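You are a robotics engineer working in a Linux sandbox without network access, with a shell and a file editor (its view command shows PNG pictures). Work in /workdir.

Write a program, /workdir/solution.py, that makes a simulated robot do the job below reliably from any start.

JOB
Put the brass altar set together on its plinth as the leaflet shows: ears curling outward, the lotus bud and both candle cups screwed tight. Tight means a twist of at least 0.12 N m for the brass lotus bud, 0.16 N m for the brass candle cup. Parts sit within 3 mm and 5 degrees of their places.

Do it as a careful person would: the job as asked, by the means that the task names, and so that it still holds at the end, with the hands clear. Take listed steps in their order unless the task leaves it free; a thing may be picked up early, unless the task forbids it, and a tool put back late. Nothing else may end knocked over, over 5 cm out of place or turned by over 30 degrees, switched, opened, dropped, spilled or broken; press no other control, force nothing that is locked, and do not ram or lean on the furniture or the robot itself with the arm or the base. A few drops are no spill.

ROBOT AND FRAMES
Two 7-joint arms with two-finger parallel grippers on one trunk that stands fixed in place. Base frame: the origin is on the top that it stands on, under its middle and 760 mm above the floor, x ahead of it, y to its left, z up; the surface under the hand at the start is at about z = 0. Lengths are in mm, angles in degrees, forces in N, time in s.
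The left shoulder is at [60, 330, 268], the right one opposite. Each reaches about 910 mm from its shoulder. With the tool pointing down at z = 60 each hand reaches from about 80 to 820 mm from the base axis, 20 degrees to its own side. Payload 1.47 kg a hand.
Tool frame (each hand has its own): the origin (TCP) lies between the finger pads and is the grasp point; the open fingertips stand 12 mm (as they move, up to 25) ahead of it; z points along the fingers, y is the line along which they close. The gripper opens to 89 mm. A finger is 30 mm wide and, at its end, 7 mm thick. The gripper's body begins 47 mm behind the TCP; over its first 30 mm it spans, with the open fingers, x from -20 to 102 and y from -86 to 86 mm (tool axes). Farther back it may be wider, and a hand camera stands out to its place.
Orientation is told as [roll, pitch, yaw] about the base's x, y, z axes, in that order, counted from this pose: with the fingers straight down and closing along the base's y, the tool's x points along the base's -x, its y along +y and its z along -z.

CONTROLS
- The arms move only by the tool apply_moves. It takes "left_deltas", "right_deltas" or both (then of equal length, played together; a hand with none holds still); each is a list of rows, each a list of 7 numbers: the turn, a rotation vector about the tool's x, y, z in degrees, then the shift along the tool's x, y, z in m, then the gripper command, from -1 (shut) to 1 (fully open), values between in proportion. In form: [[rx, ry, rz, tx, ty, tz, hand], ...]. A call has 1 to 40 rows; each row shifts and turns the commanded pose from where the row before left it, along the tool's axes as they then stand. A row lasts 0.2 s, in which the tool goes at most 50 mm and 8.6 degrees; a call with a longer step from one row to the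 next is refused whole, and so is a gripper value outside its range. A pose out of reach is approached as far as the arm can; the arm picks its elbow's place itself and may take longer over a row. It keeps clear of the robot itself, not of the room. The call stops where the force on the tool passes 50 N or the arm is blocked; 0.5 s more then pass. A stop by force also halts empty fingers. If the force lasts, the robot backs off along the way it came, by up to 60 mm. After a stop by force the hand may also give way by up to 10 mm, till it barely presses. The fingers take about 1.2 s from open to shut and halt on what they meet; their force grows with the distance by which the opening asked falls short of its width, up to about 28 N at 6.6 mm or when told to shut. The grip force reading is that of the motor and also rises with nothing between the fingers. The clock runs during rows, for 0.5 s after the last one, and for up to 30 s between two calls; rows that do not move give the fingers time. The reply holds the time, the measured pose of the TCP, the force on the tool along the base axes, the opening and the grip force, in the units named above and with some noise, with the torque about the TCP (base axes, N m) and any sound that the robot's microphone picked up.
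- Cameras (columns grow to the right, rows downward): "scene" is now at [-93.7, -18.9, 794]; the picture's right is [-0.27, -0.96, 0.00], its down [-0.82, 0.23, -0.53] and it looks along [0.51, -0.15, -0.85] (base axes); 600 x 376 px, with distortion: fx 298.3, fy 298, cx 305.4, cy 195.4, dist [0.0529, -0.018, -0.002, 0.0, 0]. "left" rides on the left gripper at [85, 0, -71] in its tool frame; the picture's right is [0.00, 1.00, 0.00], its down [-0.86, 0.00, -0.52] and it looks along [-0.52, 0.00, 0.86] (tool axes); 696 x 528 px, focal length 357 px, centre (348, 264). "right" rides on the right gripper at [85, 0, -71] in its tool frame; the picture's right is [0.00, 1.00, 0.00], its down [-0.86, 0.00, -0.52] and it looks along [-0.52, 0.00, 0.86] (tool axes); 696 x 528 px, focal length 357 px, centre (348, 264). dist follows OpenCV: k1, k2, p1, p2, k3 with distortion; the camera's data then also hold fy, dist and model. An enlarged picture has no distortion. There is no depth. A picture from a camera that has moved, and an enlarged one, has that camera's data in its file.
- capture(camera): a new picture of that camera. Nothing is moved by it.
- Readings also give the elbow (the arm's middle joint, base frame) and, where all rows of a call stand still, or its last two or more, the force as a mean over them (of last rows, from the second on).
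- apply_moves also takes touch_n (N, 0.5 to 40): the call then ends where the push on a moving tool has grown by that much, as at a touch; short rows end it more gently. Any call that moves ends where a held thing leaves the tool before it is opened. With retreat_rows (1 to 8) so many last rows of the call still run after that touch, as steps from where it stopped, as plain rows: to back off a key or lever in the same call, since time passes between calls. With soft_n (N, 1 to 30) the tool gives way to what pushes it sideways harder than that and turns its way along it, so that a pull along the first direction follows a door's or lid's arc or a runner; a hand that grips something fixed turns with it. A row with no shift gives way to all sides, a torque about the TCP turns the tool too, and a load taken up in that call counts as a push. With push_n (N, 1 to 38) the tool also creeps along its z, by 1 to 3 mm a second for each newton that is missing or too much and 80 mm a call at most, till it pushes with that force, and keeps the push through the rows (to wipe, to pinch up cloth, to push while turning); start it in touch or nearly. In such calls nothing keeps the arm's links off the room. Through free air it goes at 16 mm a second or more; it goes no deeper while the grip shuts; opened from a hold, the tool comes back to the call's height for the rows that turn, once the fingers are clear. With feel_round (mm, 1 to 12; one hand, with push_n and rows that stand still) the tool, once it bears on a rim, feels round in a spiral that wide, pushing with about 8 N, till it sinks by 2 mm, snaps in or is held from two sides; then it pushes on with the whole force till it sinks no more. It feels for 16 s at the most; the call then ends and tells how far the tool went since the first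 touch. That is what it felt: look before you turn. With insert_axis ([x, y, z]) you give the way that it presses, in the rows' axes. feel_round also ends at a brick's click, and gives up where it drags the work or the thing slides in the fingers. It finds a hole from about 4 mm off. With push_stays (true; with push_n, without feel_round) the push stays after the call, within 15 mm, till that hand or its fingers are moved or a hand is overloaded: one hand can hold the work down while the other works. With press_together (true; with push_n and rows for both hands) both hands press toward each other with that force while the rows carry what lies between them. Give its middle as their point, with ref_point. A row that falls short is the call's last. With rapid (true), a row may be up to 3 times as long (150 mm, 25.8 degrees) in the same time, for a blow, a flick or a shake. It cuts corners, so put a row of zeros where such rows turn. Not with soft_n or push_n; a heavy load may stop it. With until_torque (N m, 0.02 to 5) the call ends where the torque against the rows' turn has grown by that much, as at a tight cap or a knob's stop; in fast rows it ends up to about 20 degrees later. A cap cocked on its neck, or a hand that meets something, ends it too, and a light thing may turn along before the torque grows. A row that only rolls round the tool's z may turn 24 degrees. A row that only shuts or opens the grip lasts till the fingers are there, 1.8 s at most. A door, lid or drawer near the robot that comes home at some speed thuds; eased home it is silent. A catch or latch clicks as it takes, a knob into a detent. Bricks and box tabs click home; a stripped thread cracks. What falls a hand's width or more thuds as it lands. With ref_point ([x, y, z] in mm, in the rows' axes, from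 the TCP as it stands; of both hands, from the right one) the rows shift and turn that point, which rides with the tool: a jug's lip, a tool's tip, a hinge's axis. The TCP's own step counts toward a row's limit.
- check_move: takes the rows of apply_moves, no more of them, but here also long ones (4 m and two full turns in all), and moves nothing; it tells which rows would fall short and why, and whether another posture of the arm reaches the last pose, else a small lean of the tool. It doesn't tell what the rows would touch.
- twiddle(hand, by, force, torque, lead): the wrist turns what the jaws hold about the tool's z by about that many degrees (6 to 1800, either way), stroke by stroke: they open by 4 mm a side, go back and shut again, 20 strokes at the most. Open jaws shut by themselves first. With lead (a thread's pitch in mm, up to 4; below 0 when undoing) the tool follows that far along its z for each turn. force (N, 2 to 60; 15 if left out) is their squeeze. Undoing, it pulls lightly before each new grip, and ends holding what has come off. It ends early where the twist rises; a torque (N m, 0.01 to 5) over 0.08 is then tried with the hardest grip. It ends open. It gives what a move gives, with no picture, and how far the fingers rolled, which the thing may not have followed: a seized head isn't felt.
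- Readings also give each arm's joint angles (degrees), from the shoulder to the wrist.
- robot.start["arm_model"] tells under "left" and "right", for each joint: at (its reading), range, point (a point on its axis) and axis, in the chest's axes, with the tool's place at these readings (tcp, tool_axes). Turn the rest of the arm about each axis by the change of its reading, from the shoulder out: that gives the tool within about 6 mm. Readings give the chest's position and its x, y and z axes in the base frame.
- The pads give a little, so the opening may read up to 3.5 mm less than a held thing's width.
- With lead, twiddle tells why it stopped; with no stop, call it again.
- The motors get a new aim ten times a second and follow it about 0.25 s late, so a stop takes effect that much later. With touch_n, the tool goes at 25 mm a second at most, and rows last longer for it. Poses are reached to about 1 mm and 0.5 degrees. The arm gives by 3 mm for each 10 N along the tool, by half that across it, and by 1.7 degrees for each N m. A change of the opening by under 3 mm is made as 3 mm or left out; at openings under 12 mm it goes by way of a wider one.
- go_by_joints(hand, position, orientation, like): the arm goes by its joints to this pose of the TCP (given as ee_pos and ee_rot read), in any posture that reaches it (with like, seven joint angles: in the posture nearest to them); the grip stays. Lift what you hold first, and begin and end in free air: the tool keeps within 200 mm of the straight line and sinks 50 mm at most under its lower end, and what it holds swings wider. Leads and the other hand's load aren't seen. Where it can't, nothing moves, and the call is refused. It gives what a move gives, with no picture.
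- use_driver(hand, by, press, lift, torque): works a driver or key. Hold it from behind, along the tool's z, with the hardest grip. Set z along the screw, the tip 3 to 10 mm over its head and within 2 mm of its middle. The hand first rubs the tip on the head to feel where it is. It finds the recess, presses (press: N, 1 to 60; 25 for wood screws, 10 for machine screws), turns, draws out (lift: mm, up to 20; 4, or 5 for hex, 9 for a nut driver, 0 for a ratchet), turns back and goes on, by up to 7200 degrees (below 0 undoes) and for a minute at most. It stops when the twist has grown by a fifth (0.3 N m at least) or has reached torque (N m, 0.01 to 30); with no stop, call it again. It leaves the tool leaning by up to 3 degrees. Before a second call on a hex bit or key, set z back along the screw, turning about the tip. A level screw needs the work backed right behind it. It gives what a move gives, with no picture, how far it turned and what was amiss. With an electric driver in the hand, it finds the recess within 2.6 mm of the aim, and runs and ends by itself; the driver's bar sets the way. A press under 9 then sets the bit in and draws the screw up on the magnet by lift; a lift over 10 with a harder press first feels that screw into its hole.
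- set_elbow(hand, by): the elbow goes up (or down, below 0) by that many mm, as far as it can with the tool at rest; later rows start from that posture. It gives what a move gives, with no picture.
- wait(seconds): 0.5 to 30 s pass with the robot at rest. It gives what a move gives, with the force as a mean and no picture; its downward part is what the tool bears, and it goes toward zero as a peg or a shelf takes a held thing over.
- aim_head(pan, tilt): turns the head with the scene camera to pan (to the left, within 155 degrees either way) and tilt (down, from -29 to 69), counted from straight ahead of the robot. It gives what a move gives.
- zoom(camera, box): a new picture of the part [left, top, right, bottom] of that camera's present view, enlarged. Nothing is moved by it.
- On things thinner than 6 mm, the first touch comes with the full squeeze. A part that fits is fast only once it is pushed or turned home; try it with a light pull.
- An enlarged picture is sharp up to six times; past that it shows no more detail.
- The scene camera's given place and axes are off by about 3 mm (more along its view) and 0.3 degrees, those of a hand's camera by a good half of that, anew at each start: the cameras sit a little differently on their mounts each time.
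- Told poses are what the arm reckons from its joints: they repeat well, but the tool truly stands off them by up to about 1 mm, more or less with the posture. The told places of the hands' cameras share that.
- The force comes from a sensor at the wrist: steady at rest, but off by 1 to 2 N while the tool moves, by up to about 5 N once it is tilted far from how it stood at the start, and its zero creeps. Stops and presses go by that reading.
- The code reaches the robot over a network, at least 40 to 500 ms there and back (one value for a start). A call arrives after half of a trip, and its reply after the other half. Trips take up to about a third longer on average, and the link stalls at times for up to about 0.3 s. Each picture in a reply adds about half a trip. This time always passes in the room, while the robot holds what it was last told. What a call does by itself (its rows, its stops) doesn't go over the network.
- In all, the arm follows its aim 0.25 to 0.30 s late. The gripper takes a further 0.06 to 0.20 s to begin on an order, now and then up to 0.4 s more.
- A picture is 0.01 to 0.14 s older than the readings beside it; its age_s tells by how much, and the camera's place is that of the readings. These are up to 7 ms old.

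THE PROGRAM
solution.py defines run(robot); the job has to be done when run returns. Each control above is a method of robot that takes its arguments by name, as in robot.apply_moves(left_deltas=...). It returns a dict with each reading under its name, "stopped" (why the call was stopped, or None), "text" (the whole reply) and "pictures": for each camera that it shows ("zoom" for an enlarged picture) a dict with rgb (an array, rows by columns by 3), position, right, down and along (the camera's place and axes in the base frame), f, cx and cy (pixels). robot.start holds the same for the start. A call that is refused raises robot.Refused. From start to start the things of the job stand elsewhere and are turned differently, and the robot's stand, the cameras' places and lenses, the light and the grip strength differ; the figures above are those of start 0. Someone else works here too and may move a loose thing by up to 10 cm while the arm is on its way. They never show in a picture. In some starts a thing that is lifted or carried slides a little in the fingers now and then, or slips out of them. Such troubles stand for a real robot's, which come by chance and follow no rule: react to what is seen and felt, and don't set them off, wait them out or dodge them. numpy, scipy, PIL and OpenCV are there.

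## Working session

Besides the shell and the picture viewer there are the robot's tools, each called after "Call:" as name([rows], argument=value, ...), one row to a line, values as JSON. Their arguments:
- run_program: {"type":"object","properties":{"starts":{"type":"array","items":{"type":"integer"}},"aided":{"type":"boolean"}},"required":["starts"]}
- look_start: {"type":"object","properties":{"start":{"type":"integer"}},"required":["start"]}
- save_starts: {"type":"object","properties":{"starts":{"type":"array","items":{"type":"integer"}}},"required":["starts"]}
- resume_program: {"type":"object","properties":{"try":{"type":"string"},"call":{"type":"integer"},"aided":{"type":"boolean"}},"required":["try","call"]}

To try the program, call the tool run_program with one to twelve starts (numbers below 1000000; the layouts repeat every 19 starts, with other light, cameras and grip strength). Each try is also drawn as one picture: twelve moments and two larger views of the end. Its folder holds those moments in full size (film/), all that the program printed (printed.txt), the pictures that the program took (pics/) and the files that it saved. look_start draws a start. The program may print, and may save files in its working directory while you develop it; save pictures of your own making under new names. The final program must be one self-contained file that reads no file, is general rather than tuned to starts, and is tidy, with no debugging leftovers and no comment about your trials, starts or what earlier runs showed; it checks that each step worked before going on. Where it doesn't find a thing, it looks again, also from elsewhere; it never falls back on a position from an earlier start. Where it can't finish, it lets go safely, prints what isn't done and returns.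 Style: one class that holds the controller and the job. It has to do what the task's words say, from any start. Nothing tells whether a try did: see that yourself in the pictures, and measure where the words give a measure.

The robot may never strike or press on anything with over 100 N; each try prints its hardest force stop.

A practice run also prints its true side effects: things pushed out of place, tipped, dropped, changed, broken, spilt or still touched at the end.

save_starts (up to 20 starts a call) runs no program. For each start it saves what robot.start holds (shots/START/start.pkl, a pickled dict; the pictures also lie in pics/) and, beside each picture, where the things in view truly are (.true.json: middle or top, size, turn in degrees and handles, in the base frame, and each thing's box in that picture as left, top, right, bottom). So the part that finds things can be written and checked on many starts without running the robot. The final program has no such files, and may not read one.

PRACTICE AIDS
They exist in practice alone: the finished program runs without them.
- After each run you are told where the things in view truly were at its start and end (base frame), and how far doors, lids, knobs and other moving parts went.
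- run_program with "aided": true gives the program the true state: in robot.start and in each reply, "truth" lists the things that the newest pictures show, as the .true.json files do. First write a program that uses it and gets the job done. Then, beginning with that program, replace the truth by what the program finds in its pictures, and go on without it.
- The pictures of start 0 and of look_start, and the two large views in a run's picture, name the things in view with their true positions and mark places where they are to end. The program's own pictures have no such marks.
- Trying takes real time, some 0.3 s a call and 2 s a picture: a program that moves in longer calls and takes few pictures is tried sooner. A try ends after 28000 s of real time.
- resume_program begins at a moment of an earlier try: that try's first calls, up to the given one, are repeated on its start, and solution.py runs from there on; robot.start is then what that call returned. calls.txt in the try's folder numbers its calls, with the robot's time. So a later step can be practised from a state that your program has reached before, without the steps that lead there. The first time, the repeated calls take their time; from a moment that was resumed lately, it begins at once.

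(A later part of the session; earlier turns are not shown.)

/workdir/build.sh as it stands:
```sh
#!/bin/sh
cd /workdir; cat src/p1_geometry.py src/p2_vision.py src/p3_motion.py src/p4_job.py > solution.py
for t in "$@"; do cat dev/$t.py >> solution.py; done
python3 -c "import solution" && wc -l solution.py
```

```bash
cd /workdir && ./build.sh && grep -nE "open\(|imwrite|pickle|truth|import os|time\.|DEBUG|TODO|start [0-9]|run [0-9]" solution.py | head; grep -n "print(" solution.py; grep -nE "^(import|from|class|def run)" solution.py; python3 -m pyflakes solution.py 2>&1 | head
```

```text
1816 solution.py
1805:                print(f'Trouble: {trouble}.')
1812:        print(f'Not done: {", ".join(left)}.' if left else 'The altar set is put together.')
7:from contextlib import suppress
8:from functools import lru_cache
9:from itertools import product
10:from types import SimpleNamespace as Record
12:import cv2
13:import numpy as np
14:from numpy.linalg import inv, norm
15:from scipy import ndimage
16:from scipy.spatial import ConvexHull
17:from scipy.spatial.transform import Rotation
902:class AltarBuilder:
1815:def run(robot):
python3.13: No module named pyflakes
```

Call:
run_program(starts=[147,148,149,151,152,153,154,156,158,159])

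```text
start 147: the program ran to its end; ended at 1218 s after 632 calls; force stops 0; side effects: none; picture: runs/051_start147/film.png
truly, at the start (base frame, mm): rosewood plinth middle [386.0, -106.0, 16.0], turned -49.0 degrees; brass censer middle [233.0, -131.0, 47.0], turned 122.0 degrees; brass ear middle [195.0, 92.0, 44.0], turned -28.0 degrees; brass ear middle [252.0, 61.0, 44.0], turned -28.0 degrees; censer lid middle [194.0, -420.0, 23.0], turned 115.0 degrees; brass candlestick middle [399.0, -303.0, 62.0], turned -62.0 degrees; brass drip pan middle [525.0, -296.0, 8.0], turned -45.0 degrees; brass candlestick middle [367.0, -424.0, 62.0], turned -155.0 degrees; brass drip pan middle [566.0, -412.0, 8.0], turned -78.0 degrees; brass lotus bud middle [234.0, -281.0, 13.0], turned 23.0 degrees; brass candle cup middle [468.0, -363.0, 13.0], turned -115.0 degrees; brass candle cup middle [498.0, -483.0, 13.0], turned 173.0 degrees; altar set leaflet middle [544.0, 76.0, 133.0], turned -47.0 degrees; slotted block middle [220.0, 78.0, 11.0], turned -28.0 degrees; blue plug middle [565.0, -532.0, 7.0], turned -49.0 degrees
truly, at the end (base frame, mm): rosewood plinth middle [388.0, -106.0, 16.0], turned -49.0 degrees; brass censer middle [389.0, -106.0, 72.0], turned 131.0 degrees; brass ear middle [433.0, -156.0, 113.0], turned -50.0 degrees; brass ear middle [345.0, -55.0, 113.0], turned 131.0 degrees; censer lid middle [389.0, -106.0, 134.0], turned 62.0 degrees; brass candlestick middle [466.0, -195.0, 87.0], turned 3.0 degrees; brass drip pan middle [308.0, -14.0, 137.0], turned -144.0 degrees; brass candlestick middle [309.0, -15.0, 87.0], turned -75.0 degrees; brass drip pan middle [467.0, -194.0, 137.0], turned 167.0 degrees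; brass lotus bud middle [389.0, -106.0, 165.0], turned -15.0 degrees; brass candle cup middle [466.0, -195.0, 155.0], turned -38.0 degrees; brass candle cup middle [309.0, -15.0, 155.0], turned -24.0 degrees
The altar set is put together.

start 148: the program ran to its end; ended at 1569 s after 729 calls; force stops 0; side effects: none; picture: runs/051_start148/film.png
truly, at the start (base frame, mm): rosewood plinth middle [328.0, -140.0, 16.0], turned -43.0 degrees; brass censer middle [167.0, -166.0, 47.0], turned 139.0 degrees; brass ear middle [116.0, 68.0, 44.0], turned -29.0 degrees; brass ear middle [173.0, 37.0, 44.0], turned -29.0 degrees; brass candlestick middle [344.0, -315.0, 62.0], turned 13.0 degrees; brass drip pan middle [447.0, -370.0, 8.0], turned 122.0 degrees; brass candlestick middle [289.0, -385.0, 62.0], turned 140.0 degrees; brass drip pan middle [550.0, -395.0, 8.0], turned -63.0 degrees; brass lotus bud middle [332.0, -480.0, 13.0], turned 164.0 degrees; brass candle cup middle [233.0, -322.0, 13.0], turned 146.0 degrees; brass candle cup middle [600.0, -485.0, 13.0], turned -79.0 degrees; altar set leaflet middle [469.0, 39.0, 133.0], turned -35.0 degrees; blue plug middle [548.0, -547.0, 7.0], turned -43.0 degrees; yellow plug middle [577.0, -574.0, 7.0], turned -43.0 degrees; green plug middle [606.0, -602.0, 7.0], turned -43.0 degrees; left party speaker middle [760.0, -447.0, 87.0], turned -43.0 degrees
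truly, at the end (base frame, mm): rosewood plinth middle [329.0, -140.0, 16.0], turned -43.0 degrees; brass censer middle [330.0, -140.0, 72.0], turned 136.0 degrees; brass ear middle [281.0, -94.0, 113.0], turned 136.0 degrees; brass ear middle [379.0, -187.0, 113.0], turned -44.0 degrees; censer lid middle [330.0, -140.0, 134.0], turned -150.0 degrees; brass candlestick middle [416.0, -222.0, 87.0], turned 79.0 degrees; brass drip pan middle [242.0, -58.0, 137.0], turned 94.0 degrees; brass candlestick middle [241.0, -57.0, 87.0], turned 53.0 degrees; brass drip pan middle [416.0, -222.0, 137.0], turned 63.0 degrees; brass lotus bud middle [330.0, -140.0, 165.0], turned 180.0 degrees; brass candle cup middle [241.0, -57.0, 155.0], turned 147.0 degrees; brass candle cup middle [416.0, -222.0, 155.0], turned 16.0 degrees
Trouble: the second cup does not get tight.
The altar set is put together.

start 149: the program ran to its end; ended at 1267 s after 621 calls; force stops 0; side effects: none; picture: runs/051_start149/film.png
truly, at the start (base frame, mm): rosewood plinth middle [345.0, -177.0, 16.0], turned -43.0 degrees; brass censer middle [261.0, -269.0, 47.0], turned -43.0 degrees; brass ear middle [147.0, 44.0, 44.0], turned -54.0 degrees; brass ear middle [185.0, -8.0, 44.0], turned -54.0 degrees; brass candlestick middle [345.0, -354.0, 62.0], turned -46.0 degrees; brass drip pan middle [456.0, -381.0, 8.0], turned -45.0 degrees; brass candlestick middle [300.0, -461.0, 62.0], turned 71.0 degrees; brass drip pan middle [538.0, -463.0, 8.0], turned -69.0 degrees; brass lotus bud middle [155.0, -219.0, 13.0], turned 155.0 degrees; brass candle cup middle [394.0, -424.0, 13.0], turned -35.0 degrees; brass candle cup middle [447.0, -510.0, 13.0], turned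 -8.0 degrees; altar set leaflet middle [461.0, 49.0, 133.0], turned -33.0 degrees; blue plug middle [579.0, -564.0, 7.0], turned -41.0 degrees; yellow plug middle [609.0, -591.0, 7.0], turned -41.0 degrees; green plug middle [639.0, -617.0, 7.0], turned -41.0 degrees; slotted block middle [164.0, 21.0, 11.0], turned -54.0 degrees
truly, at the end (base frame, mm): rosewood plinth middle [347.0, -177.0, 16.0], turned -44.0 degrees; brass censer middle [347.0, -177.0, 72.0], turned -44.0 degrees; brass ear middle [396.0, -223.0, 113.0], turned -44.0 degrees; brass ear middle [299.0, -129.0, 113.0], turned 136.0 degrees; censer lid middle [347.0, -176.0, 134.0], turned -34.0 degrees; brass candlestick middle [433.0, -259.0, 87.0], turned 34.0 degrees; brass drip pan middle [259.0, -94.0, 137.0], turned 34.0 degrees; brass candlestick middle [259.0, -94.0, 87.0], turned 152.0 degrees; brass drip pan middle [433.0, -258.0, 137.0], turned 73.0 degrees; brass lotus bud middle [347.0, -176.0, 165.0], turned 31.0 degrees; brass candle cup middle [433.0, -259.0, 155.0], turned 45.0 degrees; brass candle cup middle [259.0, -94.0, 155.0], turned 46.0 degrees
The altar set is put together.

start 151: the program ran to its end; ended at 1248 s after 633 calls; force stops 0; side effects: none; picture: runs/051_start151/film.png
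truly, at the start (base frame, mm): rosewood plinth middle [352.0, -479.0, 16.0], turned 136.0 degrees; brass censer middle [427.0, -376.0, 47.0], turned 141.0 degrees; brass ear middle [642.0, -635.0, 44.0], turned 151.0 degrees; brass ear middle [585.0, -604.0, 44.0], turned 151.0 degrees; censer lid middle [288.0, -223.0, 23.0], turned -18.0 degrees; brass candlestick middle [544.0, -468.0, 62.0], turned -169.0 degrees; brass drip pan middle [209.0, -313.0, 8.0], turned 137.0 degrees; brass candlestick middle [550.0, -162.0, 62.0], turned -92.0 degrees; brass drip pan middle [183.0, -204.0, 8.0], turned -49.0 degrees; brass lotus bud middle [485.0, -261.0, 13.0], turned 149.0 degrees; brass candle cup middle [407.0, -134.0, 13.0], turned -68.0 degrees; brass candle cup middle [245.0, -126.0, 13.0], turned -128.0 degrees; altar set leaflet middle [232.0, -644.0, 133.0], turned 140.0 degrees; blue plug middle [136.0, -70.0, 7.0], turned 136.0 degrees; yellow plug middle [107.0, -43.0, 7.0], turned 136.0 degrees; slotted block middle [617.0, -622.0, 11.0], turned 151.0 degrees
truly, at the end (base frame, mm): rosewood plinth middle [352.0, -479.0, 16.0], turned 136.0 degrees; brass censer middle [352.0, -479.0, 72.0], turned 135.0 degrees; brass ear middle [400.0, -527.0, 113.0], turned -45.0 degrees; brass ear middle [304.0, -432.0, 113.0], turned 136.0 degrees; censer lid middle [351.0, -480.0, 134.0], turned 18.0 degrees; brass candlestick middle [439.0, -561.0, 87.0], turned -89.0 degrees; brass drip pan middle [438.0, -562.0, 137.0], turned 159.0 degrees; brass candlestick middle [265.0, -396.0, 87.0], turned -15.0 degrees; brass drip pan middle [265.0, -396.0, 137.0], turned -105.0 degrees; brass lotus bud middle [351.0, -480.0, 165.0], turned -84.0 degrees; brass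 candle cup middle [265.0, -396.0, 155.0], turned -90.0 degrees; brass candle cup middle [439.0, -561.0, 155.0], turned -126.0 degrees; altar set leaflet middle [232.0, -644.0, 133.0], turned 140.0 degrees
The altar set is put together.

start 152: the program ran to its end; ended at 1280 s after 654 calls; force stops 0; side effects: none; picture: runs/051_start152/film.png
truly, at the start (base frame, mm): rosewood plinth middle [400.0, -109.0, 16.0], turned -43.0 degrees; brass censer middle [223.0, -115.0, 47.0], turned 137.0 degrees; brass ear middle [202.0, 104.0, 44.0], turned -60.0 degrees; brass ear middle [235.0, 48.0, 44.0], turned -60.0 degrees; censer lid middle [511.0, -354.0, 23.0], turned 173.0 degrees; brass drip pan middle [323.0, -274.0, 8.0], turned 128.0 degrees; brass candlestick middle [395.0, -435.0, 62.0], turned 143.0 degrees; brass drip pan middle [621.0, -409.0, 8.0], turned -21.0 degrees; brass lotus bud middle [411.0, -250.0, 13.0], turned 116.0 degrees; brass candle cup middle [535.0, -472.0, 13.0], turned 45.0 degrees; altar set leaflet middle [552.0, 87.0, 133.0], turned -42.0 degrees; slotted block middle [217.0, 79.0, 11.0], turned -60.0 degrees; blue plug middle [624.0, -513.0, 7.0], turned -43.0 degrees; yellow plug middle [653.0, -540.0, 7.0], turned -43.0 degrees; green plug middle [683.0, -568.0, 7.0], turned -43.0 degrees
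truly, at the end (base frame, mm): rosewood plinth middle [401.0, -108.0, 16.0], turned -43.0 degrees; brass censer middle [401.0, -108.0, 72.0], turned 137.0 degrees; brass ear middle [451.0, -154.0, 113.0], turned -43.0 degrees; brass ear middle [352.0, -62.0, 113.0], turned 137.0 degrees; censer lid middle [401.0, -108.0, 134.0], turned 154.0 degrees; brass candlestick middle [489.0, -189.0, 87.0], turned -55.0 degrees; brass drip pan middle [488.0, -189.0, 137.0], turned 172.0 degrees; brass candlestick middle [312.0, -26.0, 87.0], turned -126.0 degrees; brass drip pan middle [312.0, -25.0, 137.0], turned 129.0 degrees; brass lotus bud middle [401.0, -108.0, 165.0], turned -3.0 degrees; brass candle cup middle [312.0, -26.0, 155.0], turned 94.0 degrees; brass candle cup middle [489.0, -189.0, 155.0], turned 92.0 degrees
Trouble: the bud slipped out of the fingers.
The altar set is put together.

start 153: the program ran to its end; ended at 1335 s after 599 calls; force stops 0; side effects: none; picture: runs/051_start153/film.png
truly, at the start (base frame, mm): rosewood plinth middle [362.0, -110.0, 16.0], turned -40.0 degrees; brass censer middle [250.0, -184.0, 47.0], turned -38.0 degrees; brass ear middle [133.0, 74.0, 44.0], turned -36.0 degrees; brass ear middle [186.0, 36.0, 44.0], turned -36.0 degrees; censer lid middle [395.0, -362.0, 23.0], turned 106.0 degrees; brass candlestick middle [230.0, -359.0, 62.0], turned 2.0 degrees; brass drip pan middle [507.0, -275.0, 8.0], turned -41.0 degrees; brass candlestick middle [322.0, -281.0, 62.0], turned 154.0 degrees; brass drip pan middle [501.0, -442.0, 8.0], turned -11.0 degrees; brass lotus bud middle [155.0, -122.0, 13.0], turned 179.0 degrees; brass candle cup middle [311.0, -438.0, 13.0], turned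 23.0 degrees; brass candle cup middle [584.0, -373.0, 13.0], turned -119.0 degrees; altar set leaflet middle [474.0, 64.0, 133.0], turned -37.0 degrees; blue plug middle [607.0, -503.0, 7.0], turned -40.0 degrees; yellow plug middle [638.0, -528.0, 7.0], turned -40.0 degrees; green plug middle [668.0, -554.0, 7.0], turned -40.0 degrees
truly, at the end (base frame, mm): rosewood plinth middle [363.0, -110.0, 16.0], turned -40.0 degrees; brass censer middle [363.0, -109.0, 72.0], turned -40.0 degrees; brass ear middle [311.0, -65.0, 113.0], turned 140.0 degrees; brass ear middle [414.0, -153.0, 113.0], turned -41.0 degrees; censer lid middle [363.0, -109.0, 134.0], turned -120.0 degrees; brass candlestick middle [455.0, -186.0, 87.0], turned 84.0 degrees; brass drip pan middle [455.0, -186.0, 137.0], turned 67.0 degrees; brass candlestick middle [270.0, -32.0, 87.0], turned -142.0 degrees; brass drip pan middle [269.0, -32.0, 137.0], turned 24.0 degrees; brass lotus bud middle [363.0, -109.0, 165.0], turned -59.0 degrees; brass candle cup middle [270.0, -32.0, 155.0], turned 60.0 degrees; brass candle cup middle [455.0, -186.0, 155.0], turned 17.0 degrees
The altar set is put together.

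start 154: the program ran to its end; ended at 1207 s after 604 calls; force stops 0; side effects: none; picture: runs/051_start154/film.png
truly, at the start (base frame, mm): rosewood plinth middle [400.0, -102.0, 16.0], turned -45.0 degrees; brass censer middle [348.0, -235.0, 47.0], turned -40.0 degrees; brass ear middle [127.0, 81.0, 44.0], turned -27.0 degrees; brass ear middle [185.0, 51.0, 44.0], turned -27.0 degrees; censer lid middle [256.0, -286.0, 23.0], turned 51.0 degrees; brass candlestick middle [214.0, -64.0, 62.0], turned -95.0 degrees; brass drip pan middle [498.0, -309.0, 8.0], turned -37.0 degrees; brass candlestick middle [296.0, -417.0, 62.0], turned -144.0 degrees; brass drip pan middle [566.0, -418.0, 8.0], turned 93.0 degrees; brass lotus bud middle [342.0, -358.0, 13.0], turned 47.0 degrees; brass candle cup middle [415.0, -374.0, 13.0], turned 62.0 degrees; brass candle cup middle [455.0, -434.0, 13.0], turned -168.0 degrees; altar set leaflet middle [539.0, 79.0, 133.0], turned -52.0 degrees; blue plug middle [597.0, -503.0, 7.0], turned -45.0 degrees; yellow plug middle [625.0, -531.0, 7.0], turned -45.0 degrees; green plug middle [653.0, -560.0, 7.0], turned -45.0 degrees
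truly, at the end (base frame, mm): rosewood plinth middle [401.0, -102.0, 16.0], turned -45.0 degrees; brass censer middle [402.0, -102.0, 72.0], turned -46.0 degrees; brass ear middle [355.0, -53.0, 113.0], turned 134.0 degrees; brass ear middle [449.0, -151.0, 113.0], turned -47.0 degrees; censer lid middle [401.0, -102.0, 134.0], turned 39.0 degrees; brass candlestick middle [316.0, -16.0, 87.0], turned -1.0 degrees; brass drip pan middle [486.0, -186.0, 137.0], turned 31.0 degrees; brass candlestick middle [486.0, -186.0, 87.0], turned -47.0 degrees; brass drip pan middle [316.0, -16.0, 137.0], turned -173.0 degrees; brass lotus bud middle [401.0, -102.0, 165.0], turned -132.0 degrees; brass candle cup middle [486.0, -186.0, 155.0], turned 48.0 degrees; brass candle cup middle [316.0, -16.0, 155.0], turned -172.0 degrees
The altar set is put together.

start 156: the program ran to its end; ended at 1472 s after 635 calls; force stops 0; side effects: none; picture: runs/051_start156/film.png
truly, at the start (base frame, mm): rosewood plinth middle [371.0, -68.0, 16.0], turned -50.0 degrees; brass censer middle [269.0, -131.0, 47.0], turned -43.0 degrees; brass ear middle [199.0, 183.0, 44.0], turned -50.0 degrees; brass ear middle [240.0, 133.0, 44.0], turned -50.0 degrees; censer lid middle [198.0, -268.0, 23.0], turned -145.0 degrees; brass candlestick middle [174.0, 66.0, 62.0], turned 39.0 degrees; brass drip pan middle [358.0, -294.0, 8.0], turned 156.0 degrees; brass candlestick middle [238.0, -359.0, 62.0], turned 169.0 degrees; brass drip pan middle [420.0, -380.0, 8.0], turned -144.0 degrees; brass lotus bud middle [467.0, -306.0, 13.0], turned -38.0 degrees; brass candle cup middle [261.0, -461.0, 13.0], turned 107.0 degrees; brass candle cup middle [573.0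, -405.0, 13.0], turned -61.0 degrees; altar set leaflet middle [510.0, 134.0, 133.0], turned -69.0 degrees; blue plug middle [539.0, -499.0, 7.0], turned -50.0 degrees; yellow plug middle [564.0, -530.0, 7.0], turned -50.0 degrees; slotted block middle [217.0, 161.0, 11.0], turned -50.0 degrees
truly, at the end (base frame, mm): rosewood plinth middle [372.0, -67.0, 16.0], turned -50.0 degrees; brass censer middle [372.0, -66.0, 72.0], turned -51.0 degrees; brass ear middle [329.0, -14.0, 113.0], turned 129.0 degrees; brass ear middle [415.0, -118.0, 113.0], turned -51.0 degrees; censer lid middle [371.0, -66.0, 134.0], turned -138.0 degrees; brass candlestick middle [295.0, 26.0, 87.0], turned 180.0 degrees; brass drip pan middle [447.0, -159.0, 137.0], turned 34.0 degrees; brass candlestick middle [448.0, -159.0, 87.0], turned -117.0 degrees; brass drip pan middle [294.0, 25.0, 137.0], turned 146.0 degrees; brass lotus bud middle [371.0, -66.0, 165.0], turned -96.0 degrees; brass candle cup middle [295.0, 26.0, 155.0], turned 9.0 degrees; brass candle cup middle [448.0, -159.0, 155.0], turned 59.0 degrees
The altar set is put together.

start 158: the program ran to its end; ended at 1309 s after 676 calls; force stops 0; side effects: none; picture: runs/051_start158/film.png
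truly, at the start (base frame, mm): rosewood plinth middle [347.0, -500.0, 16.0], turned 132.0 degrees; brass censer middle [442.0, -409.0, 47.0], turned 132.0 degrees; brass ear middle [568.0, -667.0, 44.0], turned 160.0 degrees; brass ear middle [507.0, -644.0, 44.0], turned 160.0 degrees; censer lid middle [513.0, -347.0, 23.0], turned 131.0 degrees; brass candlestick middle [344.0, -319.0, 62.0], turned 128.0 degrees; brass drip pan middle [279.0, -228.0, 8.0], turned -3.0 degrees; brass candlestick middle [415.0, -145.0, 62.0], turned 133.0 degrees; brass drip pan middle [131.0, -237.0, 8.0], turned 131.0 degrees; brass lotus bud middle [494.0, -192.0, 13.0], turned -8.0 degrees; brass candle cup middle [417.0, -280.0, 13.0], turned -128.0 degrees; brass candle cup middle [174.0, -133.0, 13.0], turned -114.0 degrees; blue plug middle [152.0, -66.0, 7.0], turned 131.0 degrees; slotted block middle [541.0, -657.0, 11.0], turned 160.0 degrees; yellow plug middle [126.0, -35.0, 7.0], turned 131.0 degrees; green plug middle [100.0, -5.0, 7.0], turned 131.0 degrees
truly, at the end (base frame, mm): rosewood plinth middle [347.0, -500.0, 16.0], turned 131.0 degrees; brass censer middle [348.0, -500.0, 72.0], turned 131.0 degrees; brass ear middle [393.0, -551.0, 113.0], turned -49.0 degrees; brass ear middle [304.0, -449.0, 113.0], turned 131.0 degrees; censer lid middle [348.0, -499.0, 134.0], turned 173.0 degrees; brass candlestick middle [427.0, -589.0, 87.0], turned -168.0 degrees; brass drip pan middle [268.0, -410.0, 137.0], turned 82.0 degrees; brass candlestick middle [268.0, -410.0, 87.0], turned -143.0 degrees; brass drip pan middle [428.0, -589.0, 137.0], turned -29.0 degrees; brass lotus bud middle [348.0, -499.0, 165.0], turned -49.0 degrees; brass candle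 cup middle [268.0, -410.0, 155.0], turned -102.0 degrees; brass candle cup middle [427.0, -589.0, 155.0], turned 0.0 degrees; altar set leaflet middle [162.0, -662.0, 133.0], turned 141.0 degrees
Trouble: the pan slipped out of the fingers.
The altar set is put together.

start 159: the program ran to its end; ended at 1539 s after 640 calls; force stops 0; side effects: none; picture: runs/051_start159/film.png
truly, at the start (base frame, mm): rosewood plinth middle [383.0, -79.0, 16.0], turned -47.0 degrees; brass censer middle [281.0, -159.0, 47.0], turned -47.0 degrees; brass ear middle [80.0, 86.0, 44.0], turned -20.0 degrees; brass ear middle [141.0, 63.0, 44.0], turned -20.0 degrees; censer lid middle [248.0, -297.0, 23.0], turned -58.0 degrees; brass candlestick middle [347.0, -345.0, 62.0], turned -46.0 degrees; brass drip pan middle [525.0, -267.0, 8.0], turned -49.0 degrees; brass candlestick middle [233.0, -427.0, 62.0], turned 34.0 degrees; brass drip pan middle [454.0, -412.0, 8.0], turned 52.0 degrees; brass lotus bud middle [386.0, -206.0, 13.0], turned -53.0 degrees; brass candle cup middle [423.0, -294.0, 13.0], turned 149.0 degrees; brass candle cup middle [517.0, -460.0, 13.0], turned -175.0 degrees; altar set leaflet middle [537.0, 85.0, 133.0], turned -44.0 degrees; blue plug middle [579.0, -498.0, 7.0], turned -47.0 degrees; slotted block middle [107.0, 76.0, 11.0], turned -20.0 degrees; yellow plug middle [606.0, -527.0, 7.0], turned -47.0 degrees
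truly, at the end (base frame, mm): rosewood plinth middle [385.0, -79.0, 16.0], turned -47.0 degrees; brass censer middle [385.0, -79.0, 72.0], turned -47.0 degrees; brass ear middle [340.0, -29.0, 113.0], turned 133.0 degrees; brass ear middle [431.0, -128.0, 113.0], turned -47.0 degrees; censer lid middle [386.0, -79.0, 134.0], turned 79.0 degrees; brass candlestick middle [302.0, 9.0, 87.0], turned 22.0 degrees; brass drip pan middle [466.0, -164.0, 137.0], turned -172.0 degrees; brass candlestick middle [467.0, -165.0, 87.0], turned 90.0 degrees; brass drip pan middle [302.0, 10.0, 137.0], turned -130.0 degrees; brass lotus bud middle [386.0, -79.0, 165.0], turned 105.0 degrees; brass candle cup middle [302.0, 9.0, 155.0], turned 154.0 degrees; brass candle cup middle [467.0, -165.0, 155.0], turned -54.0 degrees
The altar set is put together.
```

```bash
cd /workdir && ls runs/051_start148 && cat runs/051_start148/printed.txt && wc -l runs/051_start148/calls.txt && tail -n 190 runs/051_start148/calls.txt | cut -c1-160 | awk 'NR%1==0' | head -200 | grep -vE "^$" | tail -n 60
```

```text
calls.txt
film
film.png
pics
printed.txt
solution.py
Trouble: the second cup does not get tight.
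The altar set is put together.
729 runs/051_start148/calls.txt
670 1449.5 s capture
671 1452.0 s go_by_joints
672 1452.2 s capture
673 1453.8 s go_by_joints
674 1454.0 s capture
675 1455.6 s go_by_joints
676 1455.8 s capture
677 1457.5 s go_by_joints
678 1457.6 s capture
679 1460.1 s go_by_joints
680 1460.3 s capture
681 1463.3 s go_by_joints
682 1463.7 s capture
683 1466.0 s go_by_joints
684 1466.3 s capture
685 1473.6 s apply_moves
686 1476.4 s go_by_joints
687 1479.2 s apply_moves
688 1479.5 s zoom
689 1481.3 s apply_moves
690 1482.8 s apply_moves
691 1487.5 s apply_moves
692 1490.1 s apply_moves
693 1493.4 s apply_moves
694 1494.6 s apply_moves
695 1495.7 s apply_moves
696 1497.3 s apply_moves
697 1504.2 s apply_moves
698 1505.8 s apply_moves
699 1507.1 s apply_moves
700 1510.5 s apply_moves
701 1511.8 s apply_moves
702 1513.4 s apply_moves
703 1515.1 s apply_moves
704 1516.8 s apply_moves
705 1518.6 s apply_moves
706 1520.3 s apply_moves
707 1522.1 s apply_moves
708 1523.8 s apply_moves
709 1525.6 s apply_moves
710 1527.3 s apply_moves
711 1529.0 s apply_moves
712 1530.7 s apply_moves
713 1532.5 s apply_moves
714 1534.0 s apply_moves
715 1535.4 s apply_moves
716 1536.6 s apply_moves
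717 1538.1 s apply_moves
718 1539.9 s apply_moves
719 1542.5 s apply_moves
720 1544.5 s go_by_joints
721 1547.5 s apply_moves
722 1547.7 s zoom
723 1550.4 s apply_moves
724 1554.0 s go_by_joints
725 1556.1 s apply_moves
726 1556.2 s zoom
727 1559.1 s apply_moves
728 1562.6 s go_by_joints
729 1568.9 s apply_moves
```

View /workdir/runs/051_start148/film.png

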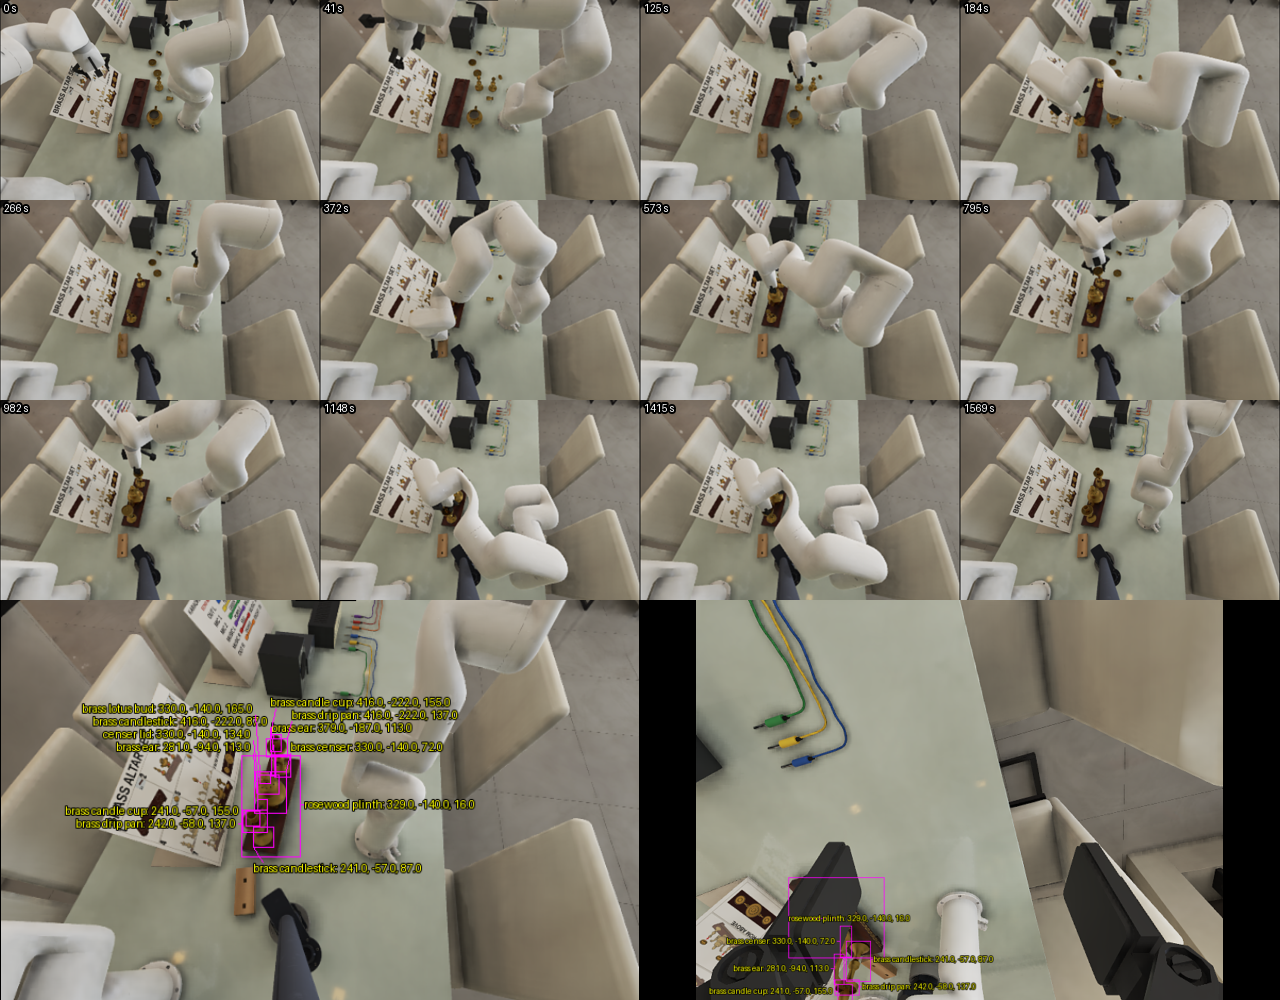

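```bash
cd /workdir && cp solution.py tmp/solution_051.py && cp -r src tmp/src_051 && sed -n 490,668p runs/051_start148/calls.txt | awk '{d=$2-p; p=$2; printf "%s:%.1f%s ", $1, d, ($4=="apply_moves"?"":"("$4")")} END{print ""}'; ls runs/051_start148/pics | tail -5; cat dev/tail.py | head -70
```

```text
490:1038.8 491:1.8 492:1.7 493:1.7 494:1.8 495:1.7 496:1.7 497:1.9 498:1.7 499:1.8 500:1.7 501:1.6 502:1.1 503:1.5 504:2.6 505:1.6(go_by_joints) 506:3.2 507:0.2(zoom) 508:1.9 509:1.4 510:2.9 511:2.9 512:0.2(zoom) 513:1.5 514:1.5 515:2.1 516:1.5 517:6.3 518:0.2(zoom) 519:1.6 520:1.3 521:2.4 522:1.9 523:1.4 524:1.8 525:4.1 526:0.2(zoom) 527:1.9 528:2.2 529:2.4 530:0.2(zoom) 531:1.4 532:1.4 533:2.1 534:1.8 535:6.4 536:0.2(zoom) 537:0.3(zoom) 538:2.0 539:2.2 540:0.2(zoom) 541:1.5 542:2.7 543:1.3 544:2.1 545:1.2 546:1.5 547:5.4 548:1.5 549:1.4 550:2.7 551:1.6 552:1.1 553:1.1 554:1.4 555:6.4 556:1.5 557:1.4 558:3.3 559:1.6 560:1.5 561:7.1 562:1.6 563:1.3 564:3.9 565:1.6 566:1.5 567:6.3 568:1.6 569:1.3 570:3.3 571:1.6 572:1.3 573:5.7 574:1.6 575:1.1 576:3.3 577:1.6 578:1.5 579:6.1 580:1.6 581:1.3 582:3.3 583:1.6 584:1.5 585:6.4 586:1.6 587:1.3 588:3.4 589:1.6 590:1.7 591:6.7 592:1.6 593:1.5 594:3.3 595:1.6 596:1.3 597:6.4 598:1.5 599:1.4 600:3.3 601:1.5 602:1.7 603:5.2 604:1.5 605:1.3 606:2.8 607:1.6 608:1.1 609:1.5 610:6.2 611:1.5 612:1.4 613:3.3 614:1.6 615:1.3 616:5.7 617:1.5 618:1.4 619:3.3 620:1.6 621:1.2 622:1.3 623:6.5 624:1.5 625:1.4 626:3.3 627:1.5 628:1.2 629:1.3 630:5.5 631:1.5 632:1.4 633:2.7 634:1.6 635:1.5 636:6.0 637:1.5 638:1.1 639:3.4 640:1.5 641:1.6 642:6.0 643:1.5 644:1.2 645:3.3 646:1.5 647:1.5 648:6.3 649:1.5 650:1.6 651:3.3 652:1.5 653:1.6 654:6.3 655:1.6 656:1.1 657:1.2 658:2.4 659:1.1 660:1.3 661:4.9(go_by_joints) 662:6.4 663:3.6(go_by_joints) 664:0.1(capture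) 665:1.9(go_by_joints) 666:0.2(capture) 667:3.1(go_by_joints) 668:6.1 
745_zoom.png
780_zoom.json
780_zoom.png
784_zoom.json
784_zoom.png


# ================================================================ development only
import pickle, time, traceback, sys
np.set_printoptions(precision=2, suppress=True, linewidth=250)
_log = None
ATTEMPTS = 8
def LOG(*a):
    print(*a, file=_log); _log.flush()
six = lambda T: np.r_[T[:3, 3], turn_of(T)]
_fit, _identify = fit, identify
_quiet = [0]
def fit(thing, views, others, spread, frame=None, reaches=(6, 4, 2, 1, 1)):
    r = _fit(thing, views, others, spread, frame, reaches)
    if not _quiet[0] and sys._getframe(1).f_code.co_name not in ('fit_held', 'perch'):
        F = np.eye(4) if frame is None else frame
        LOG('      fit', sys._getframe(1).f_code.co_name, thing.kind, [getattr(v, 'n', -1) for v in views], f'm={r.match:.2f} n={r.count} sw={getattr(r, "swell", 0):.2f} d=', (r.pose - thing.pose)[:3, 3] @ F[:3, :3], turn_of(r.pose @ inv(thing.pose)) @ F[:3, :3], 'at', r.pose[:3, 3])
    return r
def identify(views, guess, others, level, wanted):
    _quiet[0] = 1; r = _identify(views, guess, others, level, wanted); _quiet[0] = 0
    LOG('      identify', guess.kind, '->', r.kind, [v.n for v in views], f'm={r.match:.2f} n={r.count} sw={getattr(r, "swell", 0):.2f} tilt={tilt_of(r.pose):.0f} mid', moved(r.pose, SHAPES[r.kind].middle), 'was', middle_of(guess))
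    return r
class Dev(AltarBuilder):
    n = 0; calls = 0; seen = []; depth = 0
    def call(self, control, **a):
        try: r = super().call(control, **a)
        except Exception as e: LOG('   REFUSED', control, {k: v for k, v in a.items() if 'deltas' not in k}, e); raise
        finally: self.calls += 1
        h = self.hand.name; s = self.state
        extra = [l for l in r['text'].split('\n') if not l.startswith(('left_', 'right_', 'chest', 'head', 't:', 'stops so', 'right joints allow', 'left joints allow'))]
        rows = len(a.get(h + '_deltas', []))
        LOG(f"   #{self.calls} t={s['t']} {control[:5]}{rows}", *[f'{k}={v}' for k, v in a.items() if isinstance(v, (int, float))], h[0], 'p', *s[h+'_ee_pos'], 'r', *s[h+'_ee_rot'], 'F', *s[h+'_wrist_force'], 'Tz', s[h+'_wrist_torque'][2], 'w', s[h+'_opening'], 'g', round(s[h+'_grasp_force']), 'q', *[round(x) for x in s[h+'_joint angles']], *[e.replace('stopped in row', 'STOP').replace('; the commanded pose is now the measured one', '').replace('the force on the tool changed by as much as was asked', 'touch')[:150] for e in extra])
        self.watch(r.get('truth', []))
        if control == 'aim_head': self.calls += 1
        return r
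    def watch(self, truth):
        mine = None
        if self.held:
            est = middle_of(thing_of(self.held.thing.kind, self.tool() @ self.held.local))
            c = [t for t in truth if t['name'].split()[-1] == self.held.thing.kind and norm(t['centre'] - est) < 50]
            if c:
                mine = min(c, key=lambda t: norm(t['centre'] - est)); loc = moved(inv(self.tool()), mine['centre'])
                if norm(loc - getattr(self.held, 'true', loc)) > 3: LOG('    SLID', self.held.thing.kind, loc - self.held.true, 'tilt', mine['tilt']); self.held.true = loc
                if not hasattr(self.held, 'true'): self.held.true = loc
        last, self.last_truth = getattr(self, 'last_truth', []), [t for t in truth]
        if [t['name'] for t in last] == [t['name'] for t in truth]:
            for a, b in zip(last, truth):
                if b is not mine and norm(np.subtract(a['centre'], b['centre'])) > 5: LOG('    MOVED', a['name'], a['centre'], b['centre'], 'yaw', a['yaw'], b['yaw'], 'tilt', b['tilt'])
    def look(self, at=None, half=0):
        v = super().look(at, half); self.n += 1; self.calls += 1; v.n = self.n
        truth = self.last_truth = self.robot.last.get('truth', [])
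        news = [t for t in truth if not any(o['name'] == t['name'] and norm(np.subtract(o['centre'], t['centre'])) < 1.5 and abs(o['tilt'] - t['tilt']) < 2 for o in self.seen)]
        LOG(f'    look {self.n} #{self.calls}', *([f"[{t['name'].split()[-1]} {t['centre']} y{t['yaw']} t{t['tilt']}]" for t in news] if self.things else []))
        self.seen += news
        pic = list(self.robot.last['pictures'].values())[0]
        cv2.imwrite(f'v{self.n:03d}.png', pic['rgb'][..., ::-1])
        pickle.dump(dict(pic={k: x for k, x in pic.items() if k != 'rgb'}, corr=self.hand.correction, tool=v.tool, hand=self.hand.name, w=float(self.reading('opening')), truth=truth,
                         things=[(t.kind, t.pose) for t in self.standing()], held=[(t.kind, t.pose) for t in v.held], tone=getattr(self.hand, 'tone', None)), open(f'v{self.n:03d}.pkl', 'wb'))
        return v
    def fit_held(self, *a):
        was = self.held.local; r = super().fit_held(*a)
        est = middle_of(thing_of(self.held.thing.kind, self.tool() @ self.held.local)); tr = min(self.last_truth, key=lambda t: norm(t['centre'] - est), default=None)
        LOG('    held' if norm((self.held.local - was)[:3, 3]) < 2 else '    HELD', self.held.thing.kind, self.n, 'd', (self.held.local - was)[:3, 3], round(turn_of(self.held.local @ inv(was))[1], 1), tr and ('err', (tr['centre'] - est) @ self.tool()[:3, :3], 'tilt', tr['tilt'], round(tilt_of(self.tool() @ self.held.local))))
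        return r
def _wrap(name):
    base = getattr(AltarBuilder, name)
    def f(self, *a, **k):
        LOG(' ' * self.depth + '>' + name, *[getattr(x, 'kind', x) for x in a if isinstance(x, (str, int)) or hasattr(x, 'kind')], f'real={time.time() - self.t0:.0f}')
        if name in ('mount', 'survey', 'screw', 'inspect'):
            pickle.dump({k: v for k, v in vars(self).items() if k not in ('robot', 'state', 'survey', 'troubles')}, open(f'{name}_{self.calls}.pkl', 'wb'))
```

```bash
cd /workdir && cat > solution.py <<'EOF'
def run(robot):
    print(robot.start['text'])
EOF
```

```text
(no output)
```

Call:
resume_program(try="051_start148", call=642)

```text
start 148: the program ran to its end; ended at 1381 s after 0 calls; force stops 0; side effects: al cup0 is still touched; picture: runs/052_start148/film.png
truly, at the start (base frame, mm): rosewood plinth middle [328.0, -140.0, 16.0], turned -43.0 degrees; brass censer middle [167.0, -166.0, 47.0], turned 139.0 degrees; brass ear middle [116.0, 68.0, 44.0], turned -29.0 degrees; brass ear middle [173.0, 37.0, 44.0], turned -29.0 degrees; brass candlestick middle [344.0, -315.0, 62.0], turned 13.0 degrees; brass drip pan middle [447.0, -370.0, 8.0], turned 122.0 degrees; brass candlestick middle [289.0, -385.0, 62.0], turned 140.0 degrees; brass drip pan middle [550.0, -395.0, 8.0], turned -63.0 degrees; brass lotus bud middle [332.0, -480.0, 13.0], turned 164.0 degrees; brass candle cup middle [233.0, -322.0, 13.0], turned 146.0 degrees; brass candle cup middle [600.0, -485.0, 13.0], turned -79.0 degrees; altar set leaflet middle [469.0, 39.0, 133.0], turned -35.0 degrees; blue plug middle [548.0, -547.0, 7.0], turned -43.0 degrees; yellow plug middle [577.0, -574.0, 7.0], turned -43.0 degrees; green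 plug middle [606.0, -602.0, 7.0], turned -43.0 degrees; left party speaker middle [760.0, -447.0, 87.0], turned -43.0 degrees
truly, at the end (base frame, mm): rosewood plinth middle [329.0, -140.0, 16.0], turned -43.0 degrees; brass censer middle [330.0, -140.0, 72.0], turned 136.0 degrees; brass ear middle [281.0, -94.0, 113.0], turned 136.0 degrees; censer lid middle [330.0, -140.0, 134.0], turned -150.0 degrees; brass drip pan middle [242.0, -57.0, 138.0], turned -144.0 degrees; brass candlestick middle [242.0, -58.0, 87.0], turned 175.0 degrees; brass drip pan middle [416.0, -222.0, 137.0], turned 63.0 degrees; brass lotus bud middle [330.0, -140.0, 165.0], turned -180.0 degrees; brass candle cup middle [242.0, -58.0, 155.0], turned -87.0 degrees; slotted block middle [141.0, 54.0, 11.0], turned -29.0 degrees; altar set leaflet middle [469.0, 39.0, 133.0], turned -35.0 degrees
t: 1380.8
left_ee_pos: [339.6, 814.0, 419.9]
left_ee_rot: [0.1, -0.3, -120.0]
left_wrist_force: [-0.2, 0.9, 1.5]
left_wrist_torque: [-0.15, -0.03, -0.02]
left_opening: 88.9
left_grasp_force: 0.0
left_joint angles: [-57.6, 24.5, -4.0, 52.3, 1.8, 103.6, -0.9]
left_elbow: [147.0, 475.0, 512.9]
right_ee_pos: [242.2, -57.5, 180.6]
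right_ee_rot: [0.0, 0.1, 103.6]
right_wrist_force: [0.7, -1.7, 1.3]
right_wrist_torque: [-0.04, 0.02, -0.04]
right_opening: 26.0
right_grasp_force: 28.3
right_joint angles: [150.3, 79.8, -117.6, 142.4, 61.6, 97.9, 79.7]
right_elbow: [-163.8, -148.9, 343.8]
right joints allow a turn about the tool's z of: [0.0, -270.0]
chest position: [-0.1, 0.0, 268.0]
chest axes: [[1.0, 0.0, 0.0], [0.0, 1.0, 0.0], [0.0, 0.0, 1.0]]
head pan, tilt: [-34.6, 62.6]
stops so far: 15
stopped in row 26 (right hand): the arm was blocked (arm near the robot's body); the commanded pose is now the measured one
```

Call:
resume_program(try="051_start148", call=713)

```text
start 148: the program ran to its end; ended at 1533 s after 0 calls; force stops 0; side effects: al cup0 is still touched; picture: runs/053_start148/film.png
truly, at the start (base frame, mm): rosewood plinth middle [328.0, -140.0, 16.0], turned -43.0 degrees; brass censer middle [167.0, -166.0, 47.0], turned 139.0 degrees; brass ear middle [116.0, 68.0, 44.0], turned -29.0 degrees; brass ear middle [173.0, 37.0, 44.0], turned -29.0 degrees; brass candlestick middle [344.0, -315.0, 62.0], turned 13.0 degrees; brass drip pan middle [447.0, -370.0, 8.0], turned 122.0 degrees; brass candlestick middle [289.0, -385.0, 62.0], turned 140.0 degrees; brass drip pan middle [550.0, -395.0, 8.0], turned -63.0 degrees; brass lotus bud middle [332.0, -480.0, 13.0], turned 164.0 degrees; brass candle cup middle [233.0, -322.0, 13.0], turned 146.0 degrees; brass candle cup middle [600.0, -485.0, 13.0], turned -79.0 degrees; altar set leaflet middle [469.0, 39.0, 133.0], turned -35.0 degrees; blue plug middle [548.0, -547.0, 7.0], turned -43.0 degrees; yellow plug middle [577.0, -574.0, 7.0], turned -43.0 degrees; green plug middle [606.0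, -602.0, 7.0], turned -43.0 degrees; left party speaker middle [760.0, -447.0, 87.0], turned -43.0 degrees
truly, at the end (base frame, mm): rosewood plinth middle [329.0, -140.0, 16.0], turned -43.0 degrees; brass censer middle [330.0, -140.0, 72.0], turned 136.0 degrees; brass ear middle [281.0, -94.0, 113.0], turned 136.0 degrees; brass ear middle [379.0, -187.0, 113.0], turned -44.0 degrees; censer lid middle [330.0, -140.0, 134.0], turned -150.0 degrees; brass candlestick middle [416.0, -222.0, 87.0], turned 79.0 degrees; brass drip pan middle [245.0, -54.0, 138.0], turned 95.0 degrees; brass candlestick middle [243.0, -55.0, 87.0], turned 54.0 degrees; brass drip pan middle [416.0, -222.0, 137.0], turned 63.0 degrees; brass lotus bud middle [330.0, -140.0, 165.0], turned 180.0 degrees; brass candle cup middle [245.0, -53.0, 156.0], turned 148.0 degrees; slotted block middle [141.0, 54.0, 11.0], turned -29.0 degrees; altar set leaflet middle [469.0, 39.0, 133.0], turned -35.0 degrees
t: 1532.5
left_ee_pos: [339.8, 814.9, 419.8]
left_ee_rot: [0.0, 0.0, -120.1]
left_wrist_force: [-0.3, 0.6, 1.4]
left_wrist_torque: [-0.1, -0.04, -0.02]
left_opening: 88.9
left_grasp_force: 0.0
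left_joint angles: [-58.6, 24.2, -2.3, 52.7, 0.9, 103.1, -0.6]
left_elbow: [146.0, 474.0, 513.9]
right_ee_pos: [244.6, -54.4, 182.0]
right_ee_rot: [-0.4, 0.3, -107.6]
right_wrist_force: [-4.1, -3.9, 19.7]
right_wrist_torque: [-0.1, 0.27, 0.27]
right_opening: 25.5
right_grasp_force: 28.3
right_joint angles: [46.7, -24.5, 8.8, 148.3, 4.9, 55.8, -20.5]
right_elbow: [3.2, -377.9, 555.8]
right joints allow a turn about the tool's z of: [240.0, -210.0]
chest position: [-0.1, 0.0, 268.0]
chest axes: [[1.0, 0.0, 0.0002], [0.0, 1.0, 0.0], [-0.0002, 0.0, 1.0]]
head pan, tilt: [-34.6, 62.6]
stops so far: 17
```

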